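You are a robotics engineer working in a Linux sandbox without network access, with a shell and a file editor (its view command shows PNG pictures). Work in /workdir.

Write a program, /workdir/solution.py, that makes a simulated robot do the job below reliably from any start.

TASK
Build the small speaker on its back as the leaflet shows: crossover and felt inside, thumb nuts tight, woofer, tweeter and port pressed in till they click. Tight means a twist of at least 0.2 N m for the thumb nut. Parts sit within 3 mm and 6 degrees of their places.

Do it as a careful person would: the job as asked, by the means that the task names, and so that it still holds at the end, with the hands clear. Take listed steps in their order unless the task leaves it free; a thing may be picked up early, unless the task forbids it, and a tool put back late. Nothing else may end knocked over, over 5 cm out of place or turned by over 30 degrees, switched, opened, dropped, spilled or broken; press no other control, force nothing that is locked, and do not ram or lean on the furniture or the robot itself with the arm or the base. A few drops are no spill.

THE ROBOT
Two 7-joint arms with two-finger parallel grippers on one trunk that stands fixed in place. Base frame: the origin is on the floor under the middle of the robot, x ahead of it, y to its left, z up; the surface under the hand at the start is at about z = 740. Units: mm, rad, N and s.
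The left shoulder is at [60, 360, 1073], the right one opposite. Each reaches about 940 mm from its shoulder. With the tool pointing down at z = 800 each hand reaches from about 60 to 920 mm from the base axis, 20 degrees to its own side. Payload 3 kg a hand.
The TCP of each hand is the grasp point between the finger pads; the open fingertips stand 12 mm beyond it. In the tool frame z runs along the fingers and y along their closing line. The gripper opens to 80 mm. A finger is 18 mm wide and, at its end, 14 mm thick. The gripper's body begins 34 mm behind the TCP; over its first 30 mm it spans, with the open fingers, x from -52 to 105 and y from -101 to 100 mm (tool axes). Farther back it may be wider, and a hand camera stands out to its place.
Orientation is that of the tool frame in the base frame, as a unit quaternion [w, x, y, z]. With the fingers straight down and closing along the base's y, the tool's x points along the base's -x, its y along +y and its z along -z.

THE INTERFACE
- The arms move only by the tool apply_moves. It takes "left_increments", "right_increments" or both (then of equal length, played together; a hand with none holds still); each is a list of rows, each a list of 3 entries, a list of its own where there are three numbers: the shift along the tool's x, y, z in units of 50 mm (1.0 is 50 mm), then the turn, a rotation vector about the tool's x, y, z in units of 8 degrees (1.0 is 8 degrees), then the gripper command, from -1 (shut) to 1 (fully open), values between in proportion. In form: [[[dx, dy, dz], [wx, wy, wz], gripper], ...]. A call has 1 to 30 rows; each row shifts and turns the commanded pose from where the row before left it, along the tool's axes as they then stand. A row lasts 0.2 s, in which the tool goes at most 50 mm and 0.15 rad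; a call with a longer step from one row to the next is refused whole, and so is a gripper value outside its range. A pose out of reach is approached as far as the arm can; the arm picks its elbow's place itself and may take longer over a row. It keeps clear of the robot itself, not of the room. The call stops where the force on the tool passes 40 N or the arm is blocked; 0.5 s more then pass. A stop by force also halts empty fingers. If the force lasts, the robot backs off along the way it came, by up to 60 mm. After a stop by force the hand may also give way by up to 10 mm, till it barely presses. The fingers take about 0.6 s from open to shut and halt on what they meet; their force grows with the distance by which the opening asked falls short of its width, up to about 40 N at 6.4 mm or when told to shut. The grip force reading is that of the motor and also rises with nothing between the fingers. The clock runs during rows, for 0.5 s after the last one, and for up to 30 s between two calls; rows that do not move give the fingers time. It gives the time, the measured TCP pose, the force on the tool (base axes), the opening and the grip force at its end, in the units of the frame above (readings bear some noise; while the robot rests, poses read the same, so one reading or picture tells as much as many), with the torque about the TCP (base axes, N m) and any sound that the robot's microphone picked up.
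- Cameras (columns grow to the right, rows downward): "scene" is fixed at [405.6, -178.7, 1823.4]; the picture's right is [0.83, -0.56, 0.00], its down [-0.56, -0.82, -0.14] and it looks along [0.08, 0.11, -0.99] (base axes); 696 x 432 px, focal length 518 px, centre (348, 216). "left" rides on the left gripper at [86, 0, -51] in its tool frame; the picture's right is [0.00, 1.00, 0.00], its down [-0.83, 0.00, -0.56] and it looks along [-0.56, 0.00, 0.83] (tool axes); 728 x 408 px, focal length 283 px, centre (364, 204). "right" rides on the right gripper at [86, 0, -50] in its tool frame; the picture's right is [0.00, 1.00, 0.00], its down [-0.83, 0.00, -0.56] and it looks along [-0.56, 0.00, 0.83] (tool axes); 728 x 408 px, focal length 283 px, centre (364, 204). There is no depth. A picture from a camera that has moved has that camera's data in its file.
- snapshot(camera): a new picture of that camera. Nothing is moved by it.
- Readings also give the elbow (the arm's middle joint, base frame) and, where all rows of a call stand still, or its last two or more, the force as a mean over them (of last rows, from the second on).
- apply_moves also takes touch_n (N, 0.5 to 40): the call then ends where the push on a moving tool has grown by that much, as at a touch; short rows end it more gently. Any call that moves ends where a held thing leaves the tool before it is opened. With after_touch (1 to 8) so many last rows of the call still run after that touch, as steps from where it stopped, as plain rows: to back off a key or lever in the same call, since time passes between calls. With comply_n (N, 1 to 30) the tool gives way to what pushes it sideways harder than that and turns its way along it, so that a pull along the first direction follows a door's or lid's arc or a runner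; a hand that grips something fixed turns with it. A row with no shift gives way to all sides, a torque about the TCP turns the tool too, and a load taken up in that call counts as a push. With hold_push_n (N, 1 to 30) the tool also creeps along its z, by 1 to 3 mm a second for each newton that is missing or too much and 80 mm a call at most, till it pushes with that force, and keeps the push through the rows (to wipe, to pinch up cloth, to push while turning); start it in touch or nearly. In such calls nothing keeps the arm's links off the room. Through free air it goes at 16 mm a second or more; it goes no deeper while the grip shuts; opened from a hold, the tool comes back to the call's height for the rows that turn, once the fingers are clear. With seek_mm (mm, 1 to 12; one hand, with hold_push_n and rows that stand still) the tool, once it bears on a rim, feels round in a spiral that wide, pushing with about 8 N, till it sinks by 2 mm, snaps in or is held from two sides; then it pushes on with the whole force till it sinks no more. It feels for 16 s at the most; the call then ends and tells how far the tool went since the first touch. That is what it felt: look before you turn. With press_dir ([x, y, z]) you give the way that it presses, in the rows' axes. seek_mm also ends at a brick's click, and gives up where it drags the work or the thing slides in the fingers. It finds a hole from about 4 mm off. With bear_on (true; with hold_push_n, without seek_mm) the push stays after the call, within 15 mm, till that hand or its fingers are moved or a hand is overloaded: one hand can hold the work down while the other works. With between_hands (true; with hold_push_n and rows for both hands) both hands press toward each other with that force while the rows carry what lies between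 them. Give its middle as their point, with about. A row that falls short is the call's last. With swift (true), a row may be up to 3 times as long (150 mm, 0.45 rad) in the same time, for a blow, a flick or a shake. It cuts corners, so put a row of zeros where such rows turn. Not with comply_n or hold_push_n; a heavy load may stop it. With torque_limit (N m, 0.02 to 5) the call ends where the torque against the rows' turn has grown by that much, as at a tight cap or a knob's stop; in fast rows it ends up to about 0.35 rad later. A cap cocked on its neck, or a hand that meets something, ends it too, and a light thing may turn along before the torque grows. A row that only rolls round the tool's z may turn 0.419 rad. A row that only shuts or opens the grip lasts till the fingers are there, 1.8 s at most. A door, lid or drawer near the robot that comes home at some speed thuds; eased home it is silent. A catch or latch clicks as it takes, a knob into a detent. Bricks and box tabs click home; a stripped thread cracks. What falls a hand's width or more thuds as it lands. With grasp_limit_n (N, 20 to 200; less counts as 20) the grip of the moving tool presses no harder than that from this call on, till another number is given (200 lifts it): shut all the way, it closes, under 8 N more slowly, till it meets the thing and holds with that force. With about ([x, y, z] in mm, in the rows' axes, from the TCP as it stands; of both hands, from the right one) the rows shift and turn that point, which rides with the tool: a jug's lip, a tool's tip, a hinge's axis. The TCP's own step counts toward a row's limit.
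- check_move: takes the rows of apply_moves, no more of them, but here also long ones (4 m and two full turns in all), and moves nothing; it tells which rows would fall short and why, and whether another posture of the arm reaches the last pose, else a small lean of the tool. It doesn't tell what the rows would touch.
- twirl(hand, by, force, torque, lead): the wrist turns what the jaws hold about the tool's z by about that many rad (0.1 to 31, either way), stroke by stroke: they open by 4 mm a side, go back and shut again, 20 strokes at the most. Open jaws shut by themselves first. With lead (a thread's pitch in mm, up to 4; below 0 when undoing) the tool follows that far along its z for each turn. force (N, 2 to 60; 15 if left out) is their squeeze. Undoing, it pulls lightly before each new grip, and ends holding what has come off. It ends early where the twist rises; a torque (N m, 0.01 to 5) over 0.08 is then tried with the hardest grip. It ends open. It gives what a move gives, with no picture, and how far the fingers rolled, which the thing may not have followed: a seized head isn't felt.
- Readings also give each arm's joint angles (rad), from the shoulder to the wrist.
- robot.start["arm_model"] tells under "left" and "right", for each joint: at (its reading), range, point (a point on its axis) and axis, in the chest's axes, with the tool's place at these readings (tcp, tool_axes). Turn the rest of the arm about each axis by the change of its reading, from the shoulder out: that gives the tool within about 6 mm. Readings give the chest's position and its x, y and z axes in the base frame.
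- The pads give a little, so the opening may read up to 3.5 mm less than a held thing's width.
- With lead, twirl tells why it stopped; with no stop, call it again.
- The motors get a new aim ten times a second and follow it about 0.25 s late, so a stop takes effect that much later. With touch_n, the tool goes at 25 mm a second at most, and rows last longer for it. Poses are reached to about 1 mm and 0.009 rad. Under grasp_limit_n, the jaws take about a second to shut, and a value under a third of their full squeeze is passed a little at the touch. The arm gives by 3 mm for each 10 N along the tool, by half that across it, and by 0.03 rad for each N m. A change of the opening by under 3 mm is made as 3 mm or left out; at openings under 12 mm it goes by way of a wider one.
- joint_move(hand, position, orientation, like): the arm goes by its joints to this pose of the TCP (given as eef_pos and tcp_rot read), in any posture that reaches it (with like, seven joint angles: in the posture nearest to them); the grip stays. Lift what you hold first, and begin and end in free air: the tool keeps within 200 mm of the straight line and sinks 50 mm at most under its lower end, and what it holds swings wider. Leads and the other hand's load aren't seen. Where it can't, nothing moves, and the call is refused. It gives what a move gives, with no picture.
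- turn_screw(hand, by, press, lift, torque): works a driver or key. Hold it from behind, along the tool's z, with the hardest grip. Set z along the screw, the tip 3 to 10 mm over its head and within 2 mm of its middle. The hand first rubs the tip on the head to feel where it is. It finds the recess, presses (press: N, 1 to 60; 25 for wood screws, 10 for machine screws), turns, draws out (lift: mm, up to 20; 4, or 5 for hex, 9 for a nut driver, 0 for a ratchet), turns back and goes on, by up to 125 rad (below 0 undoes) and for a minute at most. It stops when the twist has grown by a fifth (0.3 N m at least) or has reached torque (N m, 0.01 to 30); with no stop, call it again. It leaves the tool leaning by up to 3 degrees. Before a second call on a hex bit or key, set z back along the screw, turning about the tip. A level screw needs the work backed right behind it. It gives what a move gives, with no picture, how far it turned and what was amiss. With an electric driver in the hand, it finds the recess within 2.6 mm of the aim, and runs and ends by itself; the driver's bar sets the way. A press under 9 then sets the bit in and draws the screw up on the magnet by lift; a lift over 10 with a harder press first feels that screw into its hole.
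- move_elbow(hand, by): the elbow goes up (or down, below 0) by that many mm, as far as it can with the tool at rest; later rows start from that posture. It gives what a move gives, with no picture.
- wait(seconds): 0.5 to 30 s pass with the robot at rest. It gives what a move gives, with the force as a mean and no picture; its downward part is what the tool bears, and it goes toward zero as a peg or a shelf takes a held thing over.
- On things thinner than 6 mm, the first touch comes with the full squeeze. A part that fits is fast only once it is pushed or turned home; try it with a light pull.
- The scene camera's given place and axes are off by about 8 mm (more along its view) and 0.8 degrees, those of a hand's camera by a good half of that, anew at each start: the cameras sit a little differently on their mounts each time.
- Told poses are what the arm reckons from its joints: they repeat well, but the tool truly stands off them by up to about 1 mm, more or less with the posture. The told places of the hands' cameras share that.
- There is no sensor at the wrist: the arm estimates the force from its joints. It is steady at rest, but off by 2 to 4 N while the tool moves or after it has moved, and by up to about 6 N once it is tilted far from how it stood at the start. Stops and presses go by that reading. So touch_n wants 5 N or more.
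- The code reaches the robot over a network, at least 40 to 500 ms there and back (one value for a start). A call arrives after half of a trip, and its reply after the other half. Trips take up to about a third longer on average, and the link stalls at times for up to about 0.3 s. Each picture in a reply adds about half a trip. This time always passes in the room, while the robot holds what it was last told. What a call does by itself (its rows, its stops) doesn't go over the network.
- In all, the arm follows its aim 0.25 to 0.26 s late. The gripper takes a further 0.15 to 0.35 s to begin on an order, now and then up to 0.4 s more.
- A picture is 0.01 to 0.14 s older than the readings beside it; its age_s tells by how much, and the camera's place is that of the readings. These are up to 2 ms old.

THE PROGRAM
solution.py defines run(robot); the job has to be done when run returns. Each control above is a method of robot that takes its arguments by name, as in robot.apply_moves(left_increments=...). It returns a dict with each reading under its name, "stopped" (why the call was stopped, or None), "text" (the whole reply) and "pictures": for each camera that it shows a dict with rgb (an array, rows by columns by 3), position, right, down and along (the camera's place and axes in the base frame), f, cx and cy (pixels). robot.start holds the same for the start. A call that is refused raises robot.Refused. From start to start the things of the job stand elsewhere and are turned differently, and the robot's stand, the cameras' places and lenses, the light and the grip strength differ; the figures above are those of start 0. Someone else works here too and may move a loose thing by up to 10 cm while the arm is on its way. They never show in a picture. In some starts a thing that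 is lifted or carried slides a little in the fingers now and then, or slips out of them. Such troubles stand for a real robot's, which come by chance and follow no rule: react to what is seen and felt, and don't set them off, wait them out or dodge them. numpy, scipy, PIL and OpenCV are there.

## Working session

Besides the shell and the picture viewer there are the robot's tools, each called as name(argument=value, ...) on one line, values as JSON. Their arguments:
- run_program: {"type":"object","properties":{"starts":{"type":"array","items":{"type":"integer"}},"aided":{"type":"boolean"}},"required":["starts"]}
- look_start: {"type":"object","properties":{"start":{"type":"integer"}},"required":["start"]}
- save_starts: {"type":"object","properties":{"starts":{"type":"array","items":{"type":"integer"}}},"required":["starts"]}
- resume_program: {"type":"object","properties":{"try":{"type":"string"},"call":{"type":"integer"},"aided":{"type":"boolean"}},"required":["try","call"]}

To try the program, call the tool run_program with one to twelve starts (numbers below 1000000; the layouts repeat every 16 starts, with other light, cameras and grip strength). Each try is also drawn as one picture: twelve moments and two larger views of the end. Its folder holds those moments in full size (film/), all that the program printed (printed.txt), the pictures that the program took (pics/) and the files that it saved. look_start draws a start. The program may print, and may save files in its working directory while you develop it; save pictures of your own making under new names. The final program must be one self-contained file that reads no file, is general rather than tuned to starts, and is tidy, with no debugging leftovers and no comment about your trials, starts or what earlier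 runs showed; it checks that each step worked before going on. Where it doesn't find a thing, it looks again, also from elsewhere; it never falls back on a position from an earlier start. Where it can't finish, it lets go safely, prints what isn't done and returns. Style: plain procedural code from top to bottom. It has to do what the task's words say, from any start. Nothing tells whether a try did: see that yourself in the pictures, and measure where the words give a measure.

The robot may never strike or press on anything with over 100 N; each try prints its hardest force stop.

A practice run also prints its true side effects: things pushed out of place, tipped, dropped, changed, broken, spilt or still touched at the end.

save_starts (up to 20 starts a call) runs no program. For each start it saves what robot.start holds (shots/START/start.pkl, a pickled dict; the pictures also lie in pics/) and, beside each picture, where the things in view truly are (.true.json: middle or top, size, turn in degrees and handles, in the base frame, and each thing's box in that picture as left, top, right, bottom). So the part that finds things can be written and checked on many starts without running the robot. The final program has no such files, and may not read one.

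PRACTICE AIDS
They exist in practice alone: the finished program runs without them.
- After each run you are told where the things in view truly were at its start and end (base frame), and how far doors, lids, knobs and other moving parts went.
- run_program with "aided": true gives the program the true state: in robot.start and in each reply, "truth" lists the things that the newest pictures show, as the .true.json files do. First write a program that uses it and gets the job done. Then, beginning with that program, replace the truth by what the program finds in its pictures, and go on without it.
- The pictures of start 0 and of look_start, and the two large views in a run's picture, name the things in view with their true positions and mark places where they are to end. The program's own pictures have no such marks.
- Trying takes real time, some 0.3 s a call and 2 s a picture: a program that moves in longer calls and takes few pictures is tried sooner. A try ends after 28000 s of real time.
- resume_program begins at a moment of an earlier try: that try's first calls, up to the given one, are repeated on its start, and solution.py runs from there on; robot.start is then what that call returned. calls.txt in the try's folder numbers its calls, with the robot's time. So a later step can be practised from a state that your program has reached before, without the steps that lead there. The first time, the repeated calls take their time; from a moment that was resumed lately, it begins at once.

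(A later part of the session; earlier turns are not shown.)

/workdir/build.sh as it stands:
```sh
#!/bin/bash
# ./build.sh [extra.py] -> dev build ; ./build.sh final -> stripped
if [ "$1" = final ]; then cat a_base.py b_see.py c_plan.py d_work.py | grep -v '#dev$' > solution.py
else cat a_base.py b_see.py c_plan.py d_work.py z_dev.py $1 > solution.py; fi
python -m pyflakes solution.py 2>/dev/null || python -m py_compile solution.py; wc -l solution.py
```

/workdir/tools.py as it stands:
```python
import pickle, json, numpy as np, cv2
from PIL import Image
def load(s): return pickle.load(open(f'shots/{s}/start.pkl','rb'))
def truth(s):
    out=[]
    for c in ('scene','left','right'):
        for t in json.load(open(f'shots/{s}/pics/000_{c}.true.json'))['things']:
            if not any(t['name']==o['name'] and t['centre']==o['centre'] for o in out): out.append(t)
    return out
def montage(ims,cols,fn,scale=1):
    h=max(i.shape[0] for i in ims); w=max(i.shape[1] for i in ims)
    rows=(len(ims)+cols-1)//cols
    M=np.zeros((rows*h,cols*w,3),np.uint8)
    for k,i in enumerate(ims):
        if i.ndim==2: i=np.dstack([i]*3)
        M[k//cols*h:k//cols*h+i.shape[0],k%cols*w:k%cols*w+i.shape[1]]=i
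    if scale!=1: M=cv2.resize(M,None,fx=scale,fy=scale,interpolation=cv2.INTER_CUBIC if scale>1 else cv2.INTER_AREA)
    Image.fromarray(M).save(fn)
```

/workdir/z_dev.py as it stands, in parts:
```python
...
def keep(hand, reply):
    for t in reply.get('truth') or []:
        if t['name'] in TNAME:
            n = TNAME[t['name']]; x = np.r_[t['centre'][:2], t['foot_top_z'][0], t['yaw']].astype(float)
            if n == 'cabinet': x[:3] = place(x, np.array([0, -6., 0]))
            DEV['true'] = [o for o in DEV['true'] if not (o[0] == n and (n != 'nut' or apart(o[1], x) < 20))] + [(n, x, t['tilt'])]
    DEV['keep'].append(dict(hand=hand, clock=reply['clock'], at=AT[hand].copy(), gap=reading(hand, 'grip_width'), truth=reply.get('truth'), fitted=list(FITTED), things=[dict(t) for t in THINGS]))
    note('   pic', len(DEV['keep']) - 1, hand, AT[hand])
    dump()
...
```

```bash
cd /workdir && cat d_work.py
```

```text
# ---------------------------------------------------------------- looking over the table

def loose_counts():
    wanted = {'baffle': 1, 'woofer': 1, 'crossover': 1, 'felt': 1, 'port': 1, 'tweeter': 1, 'nut': 4}
    return [name for name, count in wanted.items() for _ in range(count - FITTED.count(name))]


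def take_stock(views):
    """Finds all things anew, the large ones first; returns the names of those that it didn't find."""
    views = [dict(v, open=v['open'].copy()) for v in views]
    table = 280, 1000, -620, 300
    found, missing = [], []

    def enter(name, x):
        found.append(dict(name=name, x=x))
        for view in views:
            hide(view, corners(name, x))

    for name, area in (('leaflet', (700, 1080, -380, 130)), ('leaflet', (700, 1080, 280, 680)), ('rack', (480, 920, 80, 480))):
        x, score = search(name, views, area, TABLE, np.arange(-102, -77, 3), 4)
        if score > 0.4:
            enter(name, search(name, views, around(x, 6), TABLE, x[3] + np.arange(-2, 3), 1.5)[0])
    closed = 'baffle' in FITTED
    x, score = search('baffle' if closed else 'cabinet', views, table, TABLE + 78 * closed,
                      named('cabinet')[0]['x'][3] + np.arange(-60, 61, 4) if FITTED else np.arange(-180, 180, 5), 4)
    note('stock cabinet', x, score)  #dev
    if score < 0.4:
        return ['cabinet']
    enter('cabinet', at_height(x, TABLE))
    for name in loose_counts():
        step = {'baffle': 4, 'crossover': 3, 'felt': 3}.get(name, 2)
        x, score = search(name, views, table, TABLE + 22 * (name == 'baffle'), np.arange(0, PERIOD.get(name, 1), 6), step)
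        note('stock', name, x, '%.2f' % score, off_truth(name, x))  #dev
        if score > 0.42:
            enter(name, x)
        else:
            missing.append(name)
    THINGS[:] = found + named('rest')
    return missing


def survey():
    """Looks over the whole table, and from further places while something is missing."""
    tours = [{'left': [(400, 130, 0), (720, 130, 0)], 'right': [(410, -320, 0), (400, -60, 0), (720, -60, 0), (720, -320, 0)]},
             {'left': [(330, 150, 0), (620, 90, -90)], 'right': [(340, -200, 0), (560, -240, 90), (760, -200, 80), (700, -330, -90)]}]
    views = []
    for tour in tours:
        for hand, stops in tour.items():
            park(other(hand))
            rise(hand)
            GAP[hand] = 80
            move(hand, at_height(AT[hand], 1040))
            pictures = []
            for x, y, yaw in stops:
                move(hand, pose([x, y, 1040], yaw))
                pictures.append(snap(hand))
            if hand not in MOUNT:
                calibrate(hand, pictures)
                learn_tone(hand, [as_view(hand, p, 80) for p in pictures])
            views += [add_tints(hand, as_view(hand, p, 80)) for p in pictures]
        missing = take_stock(views)
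        if not missing:
            break
    need('cabinet' not in missing, 'the cabinet was not found')


def locate_speaker(view, within):
    cabinet = named('cabinet')[0]
    closed = 'baffle' in FITTED
    x = find('baffle' if closed else 'cabinet', view, cabinet['x'] + [0, 0, 78 * closed, 0], within)
    need(x is not None, 'the cabinet is not where it was')
    cabinet['x'] = at_height(x, TABLE)
    return cabinet['x']


# ---------------------------------------------------------------- picking up and putting down

def other(hand):
    return 'left' if hand == 'right' else 'right'


def hover(hand, q):
    """Brings the hand over a pose, high enough to pass everything on the way."""
    park(other(hand))
    rise(hand)
    field = distance_field(big_things(), np.array([650, -100]), 480)
    for z in np.arange(900 + 1.5 * max(np.hypot(*q[4:]), np.hypot(*AT[hand][4:])), 1100, 20):
        if clearance(field, np.linspace(at_height(AT[hand], z), at_height(q, z), 15), 80).min() > 15:
            break
    move(hand, at_height(AT[hand], max(z, AT[hand][2])), at_height(q, max(z, q[2])))
    note('hover', hand, q, 'err', measured(hand) - AT[hand], 'elbow', reading(hand, 'elbow'))  #dev


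def descend(hand, z, slack=3):
    need(lower(hand, z) < z + slack, f'the {hand} hand met something on its way down')


def carried(q, before, after):
    """The hand's pose q, moved as a thing moved from before to after."""
    spin = turn([0, 0, after[3] - before[3]])
    return np.r_[after[:3] + spin @ (q[:3] - before[:3]), q[3] + after[3] - before[3], spin[:2, :2] @ q[4:]]


def in_hand(name, view, offset):
    """Measures a part's pose in the upright right hand, starting from a guess."""
    hand = np.r_[view['tcp'], AT['right'][3]]
    x, match = fit(name, view, np.r_[place(hand, offset[:3]), hand[3] + offset[3]])
    note('in hand', name, x, 'match %.2f' % match, 'err', off_truth(name, x))  #dev
    return np.r_[(x[:3] - hand[:3]) @ turn([0, 0, hand[3]]), x[3] - hand[3]], match


def pick(thing, hand, q):
    """Looks at a part from close by, corrects the grasp q and shuts the fingers on it."""
    name = thing['name']
    GAP[hand] = GRIPS[name][2]
    hover(hand, q)
    descend(hand, q[2] + (75 if name == 'baffle' else 30))
    x = find(name, look(hand), thing['x'])
    need(x is not None and apart(x, thing['x']) < 12, f'the {name} is not where it was')
    q, thing['x'] = carried(q, thing['x'], x), x
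    move(hand, at_height(q, AT[hand][2]))
    descend(hand, q[2], slack=3 + np.hypot(*q[4:]) / 8)
    STATE['held'] = dict(thing=thing, hand=hand, grasp=at_height(q, AT[hand][2]))
    width = grip(hand, 0)
    note('picked', name, hand, q, 'err', measured(hand) - q, 'width', width, reading(hand, 'force'))  #dev
    need(width > GRIPS[name][3] - 4, f'the fingers missed the {name}')


def holding():
    held = STATE.get('held')
    return bool(held) and reading(held['hand'], 'grip_width') > 8


def let_go(hand, gap):
    STATE['held'] = None
    grip(hand, gap)
    rise(hand)


def put_down(keep_free=()):
    """Sets the part in hand on a free spot of the table, or the baffle back on its rest."""
    thing, hand, grasp = (STATE['held'][key] for key in ('thing', 'hand', 'grasp'))
    name = thing['name']
    rise(hand)
    q, x = grasp, thing['x']
    if name != 'baffle':
        q, x = free_spot(hand, grasp, x, GRIPS[name][2], without(thing, THINGS) + list(keep_free))
    hover(hand, q)
    z = lower(hand, q[2], touch=6)
    note('put down', name, q, 'z', z, reading(hand, 'force'))  #dev
    need(z < q[2] + 15, f'the {name} met something on its way down')
    thing['x'] = x
    let_go(hand, GRIPS[name][2])


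def relocate(thing, keep_free=()):
    """Moves a part to where the right hand can take it upright, after any small part that hinders that."""
    grasp = any_grasp(thing, THINGS)
    if grasp[3] < 6:
        freer = any_grasp(thing, big_things())
        for part in without(thing, small_parts()):
            room = clearance(distance_field([part], thing['x'], 240), freer[2][None], GRIPS[thing['name']][2])[0]
            if freer[3] > grasp[3] + 2 and room < 6:
                pick(part, *any_grasp(part, THINGS)[1:3])
                put_down(keep_free)
        grasp = any_grasp(thing, THINGS)
    note('relocate', thing['name'], thing['x'], grasp)  #dev
    need(grasp[0] > -45, f"no hand can get at the {thing['name']}")
    pick(thing, *grasp[1:3])
    put_down(keep_free)


def handiest(hand, poses):
    """Of some poses, the one that strains the arm least."""
    poses = np.array(poses)
    return poses[strain(hand, poses).argmin()]


def place_cabinet():
    """Pulls the cabinet nearer by its end wall, where it is out of reach or shuts a part in."""
    cabinet = named('cabinet')[0]
    goal, in_way = cabinet_goal()
    note('cabinet goal', goal - cabinet['x'], [t['name'] for t in in_way])  #dev
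    if apart(goal, cabinet['x']) < 1:
        return
    for thing in in_way:
        relocate(thing, sweep(cabinet, goal))
    before = cabinet['x']
    wall = min(place(before, [(0, 94, 74), (0, -94, 74)]), key=lambda point: point[0])
    q = handiest('right', [pose(wall, before[3] + half) for half in range(-540, 541, 180)])
    GAP['right'] = 40
    hover('right', at_height(q, 960))
    x = locate_speaker(look('right'), 24)
    q = carried(q, before, x)
    move('right', at_height(q, 900))
    descend('right', q[2])
    need(4 < grip('right', 0) < 14, "the fingers missed the cabinet's wall")
    move('right', q + np.r_[goal[:2] - x[:2], 0, 0, 0, 0], step=8)
    cabinet['x'] = np.r_[goal[:3], x[3]]
    let_go('right', 40)
    move('right', at_height(AT['right'], 960))
    need(apart(locate_speaker(look('right'), 24), goal) < 12, 'the cabinet did not follow')


def baffle_grasp(baffle):
    """The fingers go into the woofer's and the tweeter's hole, the way round that also suits the cabinet."""
    x, cabinet = baffle['x'], named('cabinet')[0]['x']
    options = []
    for half in (0, 180):
        q = pose(place(x, (0, 11.4, GRIPS['baffle'][0])), wrap(x[3] + half))
        options.append((strain('right', q) + strain('right', pose(place(cabinet, (0, 11.4, 84)), wrap(cabinet[3] + half))), q))
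    return min(options, key=lambda option: option[0])[1]


def fetch(name):
    """Takes a part upright with the right hand; returns its pose in the hand."""
    need(named(name), f'the {name} was not found')
    thing = max(named(name), key=lambda t: fitting_grasp(t, THINGS)[0])
    if name != 'baffle' and fitting_grasp(thing, THINGS)[0] < 4:
        relocate(thing)
    pick(thing, 'right', baffle_grasp(thing) if name == 'baffle' else fitting_grasp(thing, THINGS)[2])
    if name == 'baffle' and not named('rest'):
        THINGS.append(dict(name='rest', x=at_height(thing['x'], TABLE)))
    view, q = look('right'), AT['right']
    offset, match = in_hand(name, view, np.r_[(thing['x'][:3] - view['tcp']) @ turn([0, 0, q[3]]), thing['x'][3] - q[3]])
    need(match > 0.4, f'the {name} sits badly in the fingers')
    rise('right')
    return offset


# ---------------------------------------------------------------- fitting the parts

def over_seat(name, seat, offset):
    """The right hand's pose that puts the part in hand on a seat."""
    x = named('cabinet')[0]['x']
    if name == 'nut':
        yaws = [stroke_ends(place(x, seat))[0]]
    elif name in PERIOD:
        yaws = x[3] - offset[3] + np.arange(-1080, 1081, PERIOD[name])
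    else:
        yaws = x[3] + np.arange(-630, 631, 180)
    return handiest('right', [pose(place(x, seat) - turn([0, 0, yaw]) @ offset[:3], yaw) for yaw in yaws])


def look_past(name, offset):
    """A picture with the part in hand masked out, and that part's pose in the hand."""
    view = look('right')
    now, match = in_hand(name, view, offset)
    note('  offset', offset, now - offset)  #dev
    need(match > 0.4 and apart(now, offset) < 2 and abs(now[3] - offset[3]) < 3, f'the {name} slid in the fingers')
    hand = np.r_[view['tcp'], AT['right'][3]]
    hide(view, corners(name, np.r_[place(hand, now[:3]), hand[3] + now[3]]))
    return view, now


def bring(name, seat):
    """Fetches a part and holds it just over the speaker, above its seat; returns the hand's height for the seat."""
    offset = fetch(name)
    q = over_seat(name, seat, offset)
    back = turn([0, 0, q[3]]) @ [30 if name == 'baffle' else -20, 0, 0]
    hover('right', pose(named('cabinet')[0]['x'][:3] + back + [0, 0, 250], q[3]))
    locate_speaker(look_past(name, offset)[0], 110)
    q = over_seat(name, seat, offset)
    need(strain('right', q) < 60, 'the speaker is out of reach')
    hover('right', q)
    descend('right', TABLE + 112 - offset[2])
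    view, offset = look_past(name, offset)
    locate_speaker(view, 12)
    q = over_seat(name, seat, offset)
    move('right', at_height(q, AT['right'][2]))
    return q[2]


def set_in(z, slack):
    """Lowers the part in hand to height z, feeling for the way in if it lands on a rim."""
    reached = lower('right', z - 4, touch=6)
    note('set in', z, reached - z, reading('right', 'force'), report())  #dev
    if reached > z + slack:
        stay('right', 3, hold_push_n=8, seek_mm=4)
        AT['right'] = measured('right')
        note('  seek', AT['right'], AT['right'][2] - z, STATE['reply']['stopped'], report())  #dev
    need(holding() and AT['right'][2] < z + slack, 'the part did not go into its place')


def count_as_fitted(name):
    FITTED.append(name)
    THINGS[:] = without(STATE['held']['thing'], THINGS)
    STATE['held'] = None


def confirm(name, seat):
    """Looks whether a part sits on its seat."""
    x = named('cabinet')[0]['x']
    move('right', at_height(AT['right'], 950))
    view = look('right')
    x = locate_speaker(view, 24)
    wanted = np.r_[place(x, seat), x[3]]
    found = find(name, view, wanted)
    note('CONFIRM', name, None if found is None else found - wanted, report())  #dev
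    return found is not None and apart(found, wanted) < 3 and abs(found[3] - wanted[3]) < 6


def fit_crossover():
    set_in(bring('crossover', SEATS['crossover']), slack=3.5)
    count_as_fitted('crossover')
    let_go('right', 40)
    confirm('crossover', SEATS['crossover'])


def fit_felt():
    """The fingers can only open while their thick part is over the rim, so the felt sinks the last bit by itself."""
    bring('felt', SEATS['felt'])
    descend('right', TABLE + 62)
    count_as_fitted('felt')
    let_go('right', 59)
    confirm('felt', SEATS['felt'])


def fit_baffle():
    set_in(bring('baffle', SEATS['baffle']), slack=2.5)
    count_as_fitted('baffle')
    let_go('right', 78)
    confirm('baffle', SEATS['baffle'])


def stroke_ends(point):
    """The yaws between which the right hand can roll over a point."""
    return min(100, 240 + point[1] / 2), bearing('right', point) - 105


def twist(readings=4):
    values = []
    for _ in range(readings):
        stay('right')
        values.append(reading('right', 'wrist_torque')[2])
    return np.mean(values)


def regrip(centre, yaw):
    grip('right', 36)
    need(not roll('right', yaw, 24), 'the hand could not roll back')
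    move('right', pose(centre, yaw))
    need(grip('right', 19) > GRIPS['nut'][3] - 3, 'the fingers missed the nut')


def screw_down(stud):
    """Runs the nut down its six turns of thread stroke by stroke, slowly at the end, until the twist rises."""
    centre = place(named('cabinet')[0]['x'], (*stud, 93 + GRIPS['nut'][0]))
    high, low = stroke_ends(centre)
    turned = 0
    while turned < 10 * 360:
        start, slow = AT['right'][3], turned + high - low > 5.3 * 360
        stopped = roll('right', low, 5 if slow else 24, torque_limit=0.22 if slow else 0.35)
        turned += start - AT['right'][3]
        note('stroke', int(turned), stopped, reading('right', 'wrist_torque'), reading('right', 'force'), report())  #dev
        seated = stopped and twist() > 0.15
        if seated or AT['right'][3] < low + 30:
            centre[2] = TABLE + 93 + GRIPS['nut'][0] - min(turned / 360, 6)
            regrip(centre, high if not seated else high - 60)
        if seated and tighten():
            return
    raise RuntimeError('the nut does not seat')


def tighten():
    """Turns on in small steps to about 0.3 N m, a little short of where the cabinet would swivel."""
    grip('right', 0)
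    slack, most = twist(), 0
    for _ in range(14):
        roll('right', AT['right'][3] - 3.5, 5)
        most = max(most, twist() - slack)
        note('  tighten', slack, most, AT['right'][3], report())  #dev
        if most > 0.32:
            break
    return most > 0.26


def fit_nut(stud):
    set_in(bring('nut', (*stud, 93)), slack=3)
    count_as_fitted('nut')
    grip('right', 19)
    screw_down(stud)
    let_go('right', 40)
    confirm('nut', (*stud, 87))


def press_home():
    """Pushes down harder and harder until the part clicks."""
    for push in (20, 26, 32):
        stay('right', 8, hold_push_n=push)
        AT['right'] = measured('right')
        note('press', push, AT['right'], reading('right', 'force'), extra(), report())  #dev
        if any(sound in STATE['reply']['text'] for sound in ('snap', 'click')):
            return True
    return False


def fit_driver(name):
    set_in(bring(name, SEATS[name]), slack=4)
    need(press_home(), f'the {name} did not click')
    count_as_fitted(name)
    let_go('right', GRIPS[name][2])
    confirm(name, SEATS[name])


# ---------------------------------------------------------------- the job

def free_hands():
    """Sets down whatever is held, opens the fingers and takes both hands up."""
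    if holding():
        put_down()
    STATE['held'] = None
    for hand in SHOULDER:
        if AT[hand][2] < 880 and GAP[hand] < reading(hand, 'grip_width') > 4:
            grip(hand, min(80, reading(hand, 'grip_width') + 12))
        rise(hand)


def attempt(title, step, *details):
    """Does a step; after any trouble it looks over the table and tries again."""
    for again in range(6):
        try:
            if again or not THINGS:
                free_hands()
                survey()
            note('STEP', title)  #dev
            step(*details)
            return True
        except (RuntimeError, STATE['robot'].Refused) as trouble:
            print(f'{title}: {trouble}')
            note('TROUBLE', title, trouble, report())  #dev
    return False


def run(robot):
    STATE.update(robot=robot, reply=robot.start, held=None)
    for hand in SHOULDER:
        AT[hand], GAP[hand] = measured(hand), 80
    steps = [('cabinet within reach', place_cabinet), ('crossover', fit_crossover), ('felt', fit_felt), ('baffle', fit_baffle)]
    steps += [(f'thumb nut {i + 1}', fit_nut, stud) for i, stud in enumerate(STUDS)]
    steps += [(name, fit_driver, name) for name in ('port', 'woofer', 'tweeter')]
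    steps = dev_steps(steps)  #dev
    while steps and attempt(*steps[0]):
        steps.pop(0)
    try:
        free_hands()
        for hand in SHOULDER:
            park(hand)
    except (RuntimeError, robot.Refused) as trouble:
        print(f'clearing the hands: {trouble}')
    print('Not done: ' + ', '.join(step[0] for step in steps) if steps else 'The speaker is built.')
    dump()  #dev
```

```bash
cd /workdir && cat lib.py
```

```text
import os; os.environ['OMP_NUM_THREADS']='1'
import glob
for f in ('a_base','b_see','c_plan','d_work','z_dev'):
    if os.path.exists(f'/workdir/{f}.py'): exec(compile(open(f'/workdir/{f}.py').read(),f,'exec'))
from tools import montage
from PIL import Image
np.set_printoptions(precision=2, suppress=True, linewidth=170)
NAME={'speaker cabinet':'cabinet','crossover board':'crossover','felt block':'felt','baffle board':'baffle','woofer':'woofer','tweeter':'tweeter','port tube':'port','thumb nut':'nut'}
def tpose(t):
    x=np.r_[t['centre'][:2],t['foot_top_z'][0],t['yaw']].astype(float)
    if t['name']=='speaker cabinet': x[:3]=place(x,np.array([0,-6.,0]))
    return x
def get(s):
    run=glob.glob(f'runs/00[789]_start{s}')[0]
    K=pickle.load(open(run+'/keep.pkl','rb'));TT=K[-1]['truth'];K=[k for k in K[:-1] if k['hand']!='scene']
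    for h in ('left','right'): MOUNT[h]=np.load(f'tmp/cal{s}{h}.npy')
    for k in K: k['cam']=as_view(k['hand'],k['pic'],80)
    for h in ('left','right'): learn_tone(h,[k['cam'] for k in K if k['hand']==h and k['name']=='survey'])
    for k in K: add_tints(k['hand'],k['cam'])
    return K,[(NAME[t['name']],tpose(t)) for t in TT if t['name'] in NAME],TT
COL=dict(yellow=(255,220,0),red=(255,0,0),green=(0,255,0),grey=(60,90,255),white=(255,255,255),brown=(150,80,30))
def paint(c): return np.clip(sum(c[k][...,None]*np.array(v) for k,v in COL.items()),0,255).astype(np.uint8)
def note(*a): pass
def off_truth(*a): return None
```

```bash
cd /workdir && sed -i "s/clock=reply\['clock'\]/clock=STATE['reply']['clock']/" z_dev.py && ./build.sh && cat runs/021_start46/printed.txt | tail -20; ls runs | tail; cat runs/021_start46/log.txt
```

```text
1131 solution.py
  File "<frozen runpy>", line 203, in _run_module_as_main
  File "<frozen runpy>", line 88, in _run_code
  File "solution.py", line 1093, in run
    while steps and attempt(*steps[0]):
                    ~~~~~~~^^^^^^^^^^^
  File "solution.py", line 1075, in attempt
    survey()
    ~~~~~~^^
  File "solution.py", line 706, in survey
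    pictures.append(snap(hand))
                    ~~~~^^^^^^
  File "solution.py", line 388, in snap
    keep(hand, reply)  #dev
    ~~~~^^^^^^^^^^^^^
  File "solution.py", line 1120, in keep
    DEV['keep'].append(dict(hand=hand, clock=reply['clock'], at=AT[hand].copy(), gap=reading(hand, 'grip_width'), truth=reply.get('truth'), fitted=list(FITTED), things=[dict(t) for t in THINGS]))
                                             ~~~~~^^^^^^^^^
KeyError: 'clock'
015_start14
016_start14
017_start14
018_start14
019_start14
020_start14
021_start35
021_start39
021_start44
021_start46cat: runs/021_start46/log.txt: No such file or directory
```

run_program(starts=[46], aided=true)

```text
start 46: the program ran to its end; ended at 941 s after 422 calls; force stops 1, the hardest at 40 N; side effects: none; picture: runs/022_start46/film.png
truly, at the start (base frame, mm): speaker cabinet middle [668.0, -210.0, 789.0], turned -90.0 degrees; crossover board middle [655.0, -67.0, 754.0], turned -95.0 degrees; felt block middle [757.0, -62.0, 753.0], turned -71.0 degrees; baffle board middle [690.0, -405.0, 766.0], turned -80.0 degrees; woofer middle [628.0, 40.0, 759.0], turned 59.0 degrees; tweeter middle [718.0, 29.0, 752.0], turned 140.0 degrees; port tube middle [428.0, -44.0, 758.0], turned 75.0 degrees; thumb nut middle [503.0, -285.0, 747.0], turned 118.0 degrees; thumb nut middle [481.0, -64.0, 747.0], turned 119.0 degrees; thumb nut middle [448.0, -419.0, 747.0], turned 108.0 degrees; thumb nut middle [438.0, -202.0, 747.0], turned 89.0 degrees; short glass valve middle [641.0, 205.0, 788.0], turned -90.0 degrees; metal valve middle [703.0, 145.0, 779.0], turned -90.0 degrees; transformer module middle [703.0, 205.0, 775.0], turned -90.0 degrees; tall glass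 valve middle [765.0, 205.0, 802.0], turned -90.0 degrees; lamp lens middle [572.0, 134.0, 754.0], turned -90.0 degrees
truly, at the end (base frame, mm): speaker cabinet middle [630.0, -193.0, 789.0], turned -99.0 degrees; crossover board middle [670.0, -200.0, 770.0], turned -99.0 degrees; felt block middle [579.0, -185.0, 765.0], turned -99.0 degrees; baffle board middle [624.0, -193.0, 822.0], turned -99.0 degrees; woofer middle [628.0, 40.0, 759.0], turned 59.0 degrees; tweeter middle [718.0, 29.0, 752.0], turned 140.0 degrees; port tube middle [428.0, -44.0, 758.0], turned 75.0 degrees; thumb nut middle [503.0, -285.0, 747.0], turned 118.0 degrees; thumb nut middle [481.0, -64.0, 747.0], turned 119.0 degrees; thumb nut middle [699.0, -252.0, 834.0], turned 173.0 degrees; thumb nut middle [520.0, -370.0, 747.0], turned 67.0 degrees; control knob middle [572.0, 275.0, 754.0], turned -90.0 degrees; control knob middle [572.0, 228.0, 754.0], turned -90.0 degrees; short glass valve middle [641.0, 205.0, 788.0], turned -90.0 degrees; baffle rest middle [669.0, -409.0, 751.0], turned -80.0 degrees; preamp chassis middle [650.0, 505.0, 792.0], turned -90.0 degrees
thumb nut 1: the fingers missed the nut
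thumb nut 1: the part did not go into its place
thumb nut 1: the part did not go into its place
thumb nut 1: the part did not go into its place
thumb nut 1: the part did not go into its place
thumb nut 1: the part did not go into its place
Not done: thumb nut 1, thumb nut 2, thumb nut 3, thumb nut 4, port, woofer, tweeter
```

```bash
cd /workdir && head -c 9000 runs/022_start46/log.txt
```

```text
   4.2    pic 0 left [ 400.  130. 1040.    0.    0.    0.]
   6.8    pic 1 left [ 720.  130. 1040.    0.    0.    0.]
  17.3    pic 2 right [ 410. -320. 1040.    0.    0.    0.]
  20.4    pic 3 right [ 400.  -60. 1040.    0.    0.    0.]
  23.6    pic 4 right [ 720.  -60. 1040.    0.    0.    0.]
  26.7    pic 5 right [ 720. -320. 1040.    0.    0.    0.]
  26.7 stock cabinet [ 660. -208.  740.  -90.] 0.8974627
  26.7 stock baffle [ 684. -400.  762.  282.] 0.91 [-6.  5.  0.  2.] tilt 0
  26.7 stock woofer [624.  42. 740.   0.] 0.90 [-4.  2.  0.  0.] tilt 0
  26.7 stock crossover [655. -68. 740.  84.] 0.82 [ 0. -1.  0. -1.] tilt 0
  26.7 stock felt [757. -62. 740. 108.] 0.80 [ 0.  0.  0. -1.] tilt 0
  26.7 stock port [426. -44. 740.   0.] 0.84 [-2.  0.  0.  0.] tilt 0
  26.7 stock tweeter [716.  30. 740.   0.] 0.80 [-2.  1.  0. -0.] tilt 0
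  26.7 stock nut [ 438. -202.  740.    0.] 0.89 [0. 0. 0. 0.] tilt 0
  26.7 stock nut [480. -62. 740.   0.] 0.87 [-1.  2.  0.  0.] tilt 0
  26.7 stock nut [ 448. -416.  740.    0.] 0.87 [0. 3. 0. 0.] tilt 0
  26.7 stock nut [ 504. -284.  740.    0.] 0.83 [1. 1. 0. 0.] tilt 0
  26.7 STEP cabinet within reach
  26.7 cabinet goal [0. 0. 0. 0.] []
  26.7 STEP crossover
  26.7 relocate crossover [655. -68. 740.  84.] (np.float64(10.937246815906244), 'left', array([655., -68., 766., -61.,   0.,   0.]), np.float64(13.325000762939453))
  50.1 hover left [655. -68. 766. -61.   0.   0.] err [ 0.7 -0.4  1.2  0.3 -0.1 -0.1] elbow [298.1, 215.0, 1243.8]
  55.1    pic 6 left [655. -68. 796. -61.   0.   0.]
  55.1 find crossover [655.  -67.9 740.   84.9] from guess [-0.   0.1  0.   0.9] score 0.88 match 0.78 err [-0.  -0.9  0.  -0.1] tilt 0
  60.8 picked crossover left [655.  -67.9 766.  -60.1   0.    0. ] err [-0.2  0.1 -1.  -0.1 -0.1 -0.1] width 23.4 [-0.2, -0.7, 0.9]
  67.7 hover left [445.   50.  766.  -45.1  -0.    0. ] err [-0.1 -1.3 -0.2  0.1  0.1  0.1] elbow [159.9, 289.8, 1375.9]
  74.2 put down crossover [445.   50.  766.  -45.1  -0.    0. ] z 765.1 [0.8, 0.0, -0.4]
  85.5 hover right [445.   50.  770.    9.9   0.    0. ] err [ 0.3  0.8 -0.7  0.1 -0.2  0.1] elbow [219.9, -278.9, 1346.1]
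  90.9    pic 7 right [445.   50.  800.    9.9   0.    0. ]
  90.9 find crossover [444.6  49.1 740.  100.1] from guess [-0.4 -0.9  0.   0.2] score 0.97 match 0.83 err [-0.4 -0.9  0.   0.1] tilt 0
  95.9 picked crossover right [444.6  49.1 770.   10.1   0.    0. ] err [-0.3  0.   0.3  0.3 -0.1  0.2] width 23.4 [-2.2, 1.1, -2.2]
  95.9    pic 8 right [444.6  49.1 770.   10.1   0.    0. ]
  95.9 in hand crossover [444.4  49.4 740.  100. ] match 0.60 err [-0.6 -0.6  0.  -0. ] tilt 0
 102.2 hover right [ 640.  -208.   990.     0.1    0.     0. ] err [-0.2  0.9  0.1  0.2  0.3  0. ] elbow [218.0, -353.8, 1359.1]
 102.2    pic 9 right [ 640.  -208.   990.     0.1    0.     0. ]
 102.2 in hand crossover [ 640.4 -207.7  959.7   90.3] match 0.92 err [-0.6 -0.7  0.7  0.3] tilt 0
 102.2   offset [  0.6  -0.  -30.4  89.9] [ 0.3 -0.2  0.   0.3]
 102.2 find cabinet [ 662.1 -209.4  740.   -89.7] from guess [ 2.1 -1.4  0.   0.3] score 0.64 match 0.86 err [0.1 0.6 0.  0.3] tilt 0
 106.4 hover right [ 707.5 -209.1  786.4    0.3    0.     0. ] err [-0.1  0.8  0.  -0.1 -0.1  0.2] elbow [301.1, -359.1, 1293.1]
 107.9    pic 10 right [ 707.5 -209.1  882.4    0.3    0.     0. ]
 107.9 in hand crossover [ 708.3 -208.5  852.5   89.8] match 0.82 err [-0.7 -0.5  0.5 -0.2] tilt 0
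 107.9   offset [  0.6  -0.  -30.4  89.9] [ 0.5  0.   0.  -0.5]
 107.9 find cabinet [ 661.3 -210.2  740.   -89.7] from guess [-0.8 -0.8  0.   0.1] score 0.33 match 0.77 err [-0.7 -0.2  0.   0.3] tilt 0
 114.8 set in 786.3823384571565 -0.08233845715653842 [-0.5, 1.9, -1.7] 
 119.0    pic 11 right [ 706.6 -209.5  950.     0.6    0.1    0.2]
 119.0 find cabinet [ 661.  -209.6  740.   -89.8] from guess [-0.3  0.6  0.  -0.1] score 0.43 match 0.69 err [-1.   0.4  0.   0.2] tilt 0
 119.0 find crossover [ 707.4 -208.6  756.   -88.4] from guess [0.4 0.8 0.  1.4] score 0.97 match 0.73 err [-0.6  0.4  0.   0.6] tilt 0
 119.0 CONFIRM crossover [0.4 0.8 0.  1.4] 
 119.0 STEP felt
 124.4 hover right [757. -62. 768.  18.   0.   0.] err [-1.2  0.5 -1.2  0.3 -0.2 -0.3] elbow [348.2, -286.0, 1209.0]
 129.2    pic 12 right [757. -62. 798.  18.   0.   0.]
 129.2 find felt [755.5 -62.1 740.  108.7] from guess [-1.5 -0.1  0.   0.7] score 0.55 match 0.76 err [-1.5 -0.1  0.  -0.3] tilt 0
 134.4 picked felt right [755.5 -62.1 768.   18.7   0.    0. ] err [-1.6  0.9 -2.1  0.5 -0.2 -0.2] width 55.4 [-0.5, 2.6, -2.8]
 134.4    pic 13 right [755.5 -62.1 768.   18.7   0.    0. ]
 134.4 in hand felt [756.2 -60.6 740.  109.1] match 0.87 err [0.2 0.4 0.  0.1] tilt 0
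 140.8 hover right [ 641.  -209.5  990.    -0.1    0.     0. ] err [ 1.   0.5 -0.5  0.4 -0.1 -0.2] elbow [220.1, -352.0, 1358.1]
 140.8    pic 14 right [ 641.  -209.5  990.    -0.1    0.     0. ]
 140.8 in hand felt [ 644.6 -208.9  963.4   90.2] match 0.94 err [0.6 0.1 0.4 0.2] tilt 0
 140.8   offset [  2.9  -0.1 -26.2  90.4] [-0.2 -0.   0.  -0. ]
 140.8 find cabinet [ 662.1 -209.4  740.   -89.8] from guess [ 1.1  0.2  0.  -0.1] score 0.64 match 0.77 err [0.1 0.6 0.  0.2] tilt 0
 144.9 hover right [ 615.2 -209.4  778.2   -0.2    0.     0. ] err [ 0.5 -0.3 -0.5  0.4  0.  -0.2] elbow [242.0, -354.0, 1344.0]
 146.6    pic 15 right [ 615.2 -209.4  878.2   -0.2    0.     0. ]
 146.6 in hand felt [ 617.8 -209.3  851.5   90.2] match 0.94 err [-0.2 -0.3  0.5  0.2] tilt 0
 146.6   offset [  2.9  -0.1 -26.2  90.4] [-0.4 -0.1  0.   0. ]
 146.6 find cabinet [ 662.  -209.4  740.   -89.7] from guess [-0.1 -0.   0.   0.1] score 0.32 match 0.88 err [0.  0.6 0.  0.3] tilt 0
 157.3    pic 16 right [ 615.4 -209.5  950.    -0.1    0.     0. ]
 157.3 find cabinet [ 661.9 -209.3  740.   -89.6] from guess [-0.1  0.1  0.   0.1] score 0.60 match 0.75 err [-0.1  0.7  0.   0.4] tilt 0
 157.3 find felt [ 616.  -208.9  752.   -89.5] from guess [-1.9  0.7  0.   0.2] score 0.98 match 0.77 err [-1.   1.1  0.   0.5] tilt 0
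 157.3 CONFIRM felt [-1.9  0.7  0.   0.2] 
 157.3 STEP baffle
 163.3 hover right [ 695.2 -397.6  768.   -78.     0.     0. ] err [ 1.7  0.1 -0.8  0.5 -0.3  0.1] elbow [277.1, -391.8, 1315.0]
 166.4    pic 17 right [ 695.2 -397.6  843.   -78.     0.     0. ]
 166.4 find baffle [ 690.  -404.9  762.   280.4] from guess [ 6.  -4.9  0.  -1.6] score 0.96 match 0.68 err [0.  0.1 0.  0.4] tilt 0
 173.4 picked baffle right [ 701.3 -402.9  768.   -79.6    0.     0. ] err [ 0.7 -0.1 -1.3  0.6 -0.3 -0. ] width 60.5 [0.7, 0.6, -1.9]
 173.4    pic 18 right [ 701.3 -402.9  768.   -79.6    0.     0. ]
 173.4 in hand baffle [ 691.  -404.8  762.   280.5] match 0.51 err [-0.  -0.8  0.   0.5] tilt 0
 182.1 hover right [ 662.  -239.3  990.   -89.7    0.     0. ] err [-0.1 -0.1 -2.3  0.2 -0.3 -0.3] elbow [227.0, -341.0, 1353.2]
 182.1    pic 19 right [ 662.  -239.3  990.   -89.7    0.     0. ]
 182.1 in hand baffle [ 650.3 -238.7  983.8  270.1] match 0.67 err [-0.7 -0.7  0.8  0.1] tilt 0
 182.1   offset [ -0.4 -11.1  -4.9 360.1] [-0.2 -0.1  0.  -0.3]
 182.1 find cabinet [ 662.6 -210.7  740.   -89.4] from guess [ 0.7 -1.4  0.   0.2] score 0.62 match 0.78 err [ 0.6 -0.7  0.   0.6] tilt 0
 186.7 hover right [ 673.7 -211.   822.9  -89.5    0.     0. ] err [-0.3  0.2 -2.   0.5  0.  -0.2] elbow [273.8, -334.0, 1318.2]
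 189.2    pic 20 right [ 673.7 -211.   856.9  -89.5    0.     0. ]
 189.2 in hand baffle [ 662.3 -210.7  850.6  270.4] match 0.62 err [-0.7 -0.7  0.6  0.4] tilt 0
 189.2   offset [ -0.4 -11.1  -4.9 360.1] [-0.1  0.1  0.  -0.2]
 189.2 find cabinet [ 662.2 -210.6  740.   -89.7] from guess [-0.3  0.1  0.  -0.3] score 0.38 match 0.72 err [ 0.2 -0.6  0.   0.3] tilt 0
 193.7 set in 822.9443499164208 -0.24434991642078785 [-1.2, 0.9, -3.7] 
 197.7    pic 21 right [ 673.6 -210.8  950.   -89.    -0.1   -0.2]
 197.7 find baffle [ 662.2 -210.5  818.   -89.4] from guess [0.  0.1 0.  0.3] score 0.87 match 0.86 err [ 0.2 -0.5  0.   0.6] tilt 0
 197.7 find baffle [ 662.2 -210.5  818.   -89.4] from guess [ 0.  0.  0. -0.] score 0.88 match 0.86 err [ 0.2 -0.5  0.   0.6] tilt 0
 197.7 CONFIRM baffle [ 0.  0.  0. -0.] 
 197.7 STEP thumb nut 1
 203.9 hover right [ 448.  -416.   754.5  -10.     0.     0. ] err [-0.9  0.5 -0.1  0.1  0.   0.5] elbow [98.0, -361.0, 1397.0]
 209.4    pic 22 right [ 448.  -416.   784.5  -10.     0.     0. ]
 209.4 find nut [ 447.3 -418.9  740.    -0. ] from guess [-0.7 -2.9  0.  -0. ] score 0.91 match 0.75 err [-0.7  0.1  0.  -0. ] tilt 0
 213.8 picked nut right [ 447.3 -418.9  754.5  -10.     0.     0. ] err [-1.3 -0.2  0.6 -0.2 -0.2  0.4] width 22.6 [-1.0, 0.3, -1.6]
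 213.8    pic 23 right [ 447.3 -418.9  754.5  -10.     0.     0. ]
 213.8 in hand nut [ 447.7 -419.4  740.     0. ] match 0.79 err [-0.3 -0.4  0.   0. ] tilt 0
 221.3 hover right [ 665.7 -230.2  990.   100.     0.     0. ] err [-0.6 -0.3  0.3 -0.2  0.1  0.1] elbow [231.0, -348.1, 1351.1]
 221.3    pic 24 right [ 665.7 -230.2  990.   100.     0.     0. ]
 221.3 in hand nut [ 664.1 -228.9  975.2  11
```

View /workdir/runs/022_start46/film.png

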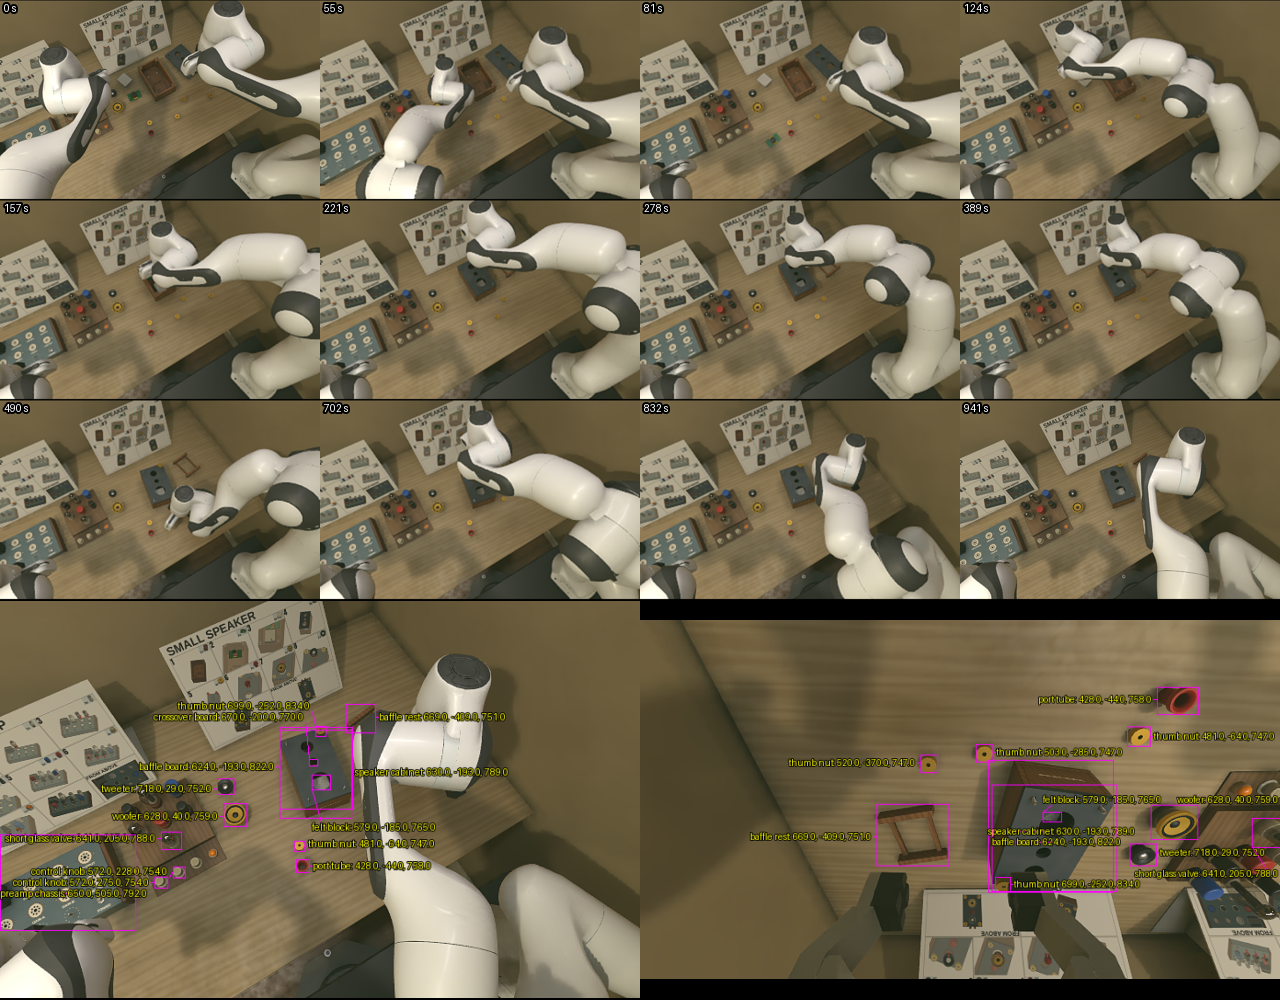

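```bash
cd /workdir && awk '$1>=221 && $1<=420' runs/022_start46/log.txt | cut -c1-200 | head -80
```

```text
 221.3 hover right [ 665.7 -230.2  990.   100.     0.     0. ] err [-0.6 -0.3  0.3 -0.2  0.1  0.1] elbow [231.0, -348.1, 1351.1]
 221.3    pic 24 right [ 665.7 -230.2  990.   100.     0.     0. ]
 221.3 in hand nut [ 664.1 -228.9  975.2  110. ] match 0.74 err [-0.9  0.1  0.2  0. ] tilt 0
 221.3   offset [  2.1  -0.1 -15.4  10. ] [-0.1  0.   0.  -0. ]
 221.3 find baffle [ 660.6 -211.1  818.   -89.3] from guess [-1.6 -0.6  0.   0. ] score 0.78 match 0.66 err [-1.4 -1.1  0.   0.7] tilt 0
 224.9 hover right [ 744.4 -259.2  848.4  100.     0.     0. ] err [ 0.1 -0.1  0.7 -0.2  0.1  0.1] elbow [314.1, -355.9, 1279.0]
 227.0    pic 25 right [ 744.4 -259.2  867.4  100.     0.     0. ]
 227.0 in hand nut [ 742.5 -257.9  852.   110. ] match 0.70 err [-0.5  0.1 -0.   0. ] tilt 0
 227.0   offset [  2.1  -0.1 -15.4  10. ] [-0.   0.1  0.  -0. ]
 227.0 find baffle [ 659.9 -210.7  818.   -89.7] from guess [-0.7  0.4  0.  -0.3] score 0.56 match 0.64 err [-2.1 -0.7  0.   0.3] tilt 0
 230.4 set in 848.4093189827495 5.5906810172505175 [0.4, 0.1, -1.2] 
 235.9   seek [ 745.7 -260.7  847.8   99.7   -0.3    0.1] -0.609318982749528 stopped in row 3 (right hand): it sank and bears again, or is held from two sides; the commanded pose is now the measured o
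 239.7 stroke 196 None [-0.01, -0.09, 0.07] [2.0, 0.3, -2.3] 
 248.7 stroke 392 None [-0.06, -0.16, 0.1] [-2.6, 0.4, -1.5] 
 257.6 stroke 588 None [-0.08, -0.24, 0.01] [1.2, -2.0, -2.1] 
 265.9 stroke 785 None [0.12, -0.11, 0.04] [-3.0, -2.5, -3.6] 
 274.5 stroke 981 None [0.04, -0.01, -0.01] [1.0, -1.2, -3.7] 
 283.3 stroke 1178 None [-0.08, 0.06, 0.0] [0.3, -2.4, -2.8] 
 293.7 stroke 1374 None [-0.02, -0.08, 0.1] [0.7, 0.3, -3.4] 
 302.8 stroke 1571 None [-0.07, -0.15, -0.14] [-1.6, 1.0, -1.9] 
 312.3 stroke 1767 None [-0.22, -0.07, -0.03] [2.4, 0.7, -3.1] 
 328.2 stroke 1964 None [-0.1, -0.1, -0.03] [-1.8, 2.9, -2.2] 
 340.6 stroke 2025 stopped in row 13 (right hand): the torque grew by the amount asked; the commanded pose is now the measured one [-0.02, 0.0, 0.08] [-0.5, 0.9, -2.8] 
 350.4 stroke 2160 None [0.02, -0.07, -0.14] [2.0, 0.5, -1.2] 
 363.4 stroke 2258 stopped in row 21 (right hand): the torque grew by the amount asked; the commanded pose is now the measured one [-0.14, -0.01, 0.02] [0.7, 0.2, -2.6] 
 368.7 stroke 2279 stopped in row 6 (right hand): the torque grew by the amount asked; the commanded pose is now the measured one [-0.34, -0.05, 0.11] [1.0, 2.3, -2.8] 
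 373.1 stroke 2279 stopped in row 2 (right hand): the torque grew by the amount asked; the commanded pose is now the measured one [-0.02, -0.16, -0.1] [-2.0, 0.5, -1.3] 
 377.6 stroke 2280 stopped in row 2 (right hand): the torque grew by the amount asked; the commanded pose is now the measured one [-0.05, -0.17, -0.09] [-1.3, 1.4, -1.8] 
 382.0 stroke 2281 stopped in row 2 (right hand): the torque grew by the amount asked; the commanded pose is now the measured one [0.01, -0.23, 0.05] [-3.2, -0.4, -0.9] 
 386.5 stroke 2282 stopped in row 2 (right hand): the torque grew by the amount asked; the commanded pose is now the measured one [-0.14, -0.06, 0.23] [0.8, 0.4, -1.0] 
 390.9 stroke 2283 stopped in row 2 (right hand): the torque grew by the amount asked; the commanded pose is now the measured one [-0.07, -0.24, -0.11] [-0.3, 0.9, -1.1] 
 395.3 stroke 2283 stopped in row 2 (right hand): the torque grew by the amount asked; the commanded pose is now the measured one [-0.16, -0.31, 0.04] [-1.1, 1.3, -2.2] 
 399.7 stroke 2283 stopped in row 2 (right hand): the torque grew by the amount asked; the commanded pose is now the measured one [-0.16, -0.22, 0.1] [-0.1, 0.9, -2.5] 
 404.1 stroke 2284 stopped in row 2 (right hand): the torque grew by the amount asked; the commanded pose is now the measured one [0.11, -0.28, 0.1] [-2.8, 0.1, -1.4] 
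 412.0 stroke 2357 None [-0.02, -0.06, -0.07] [-3.8, 0.1, -2.7] 
```

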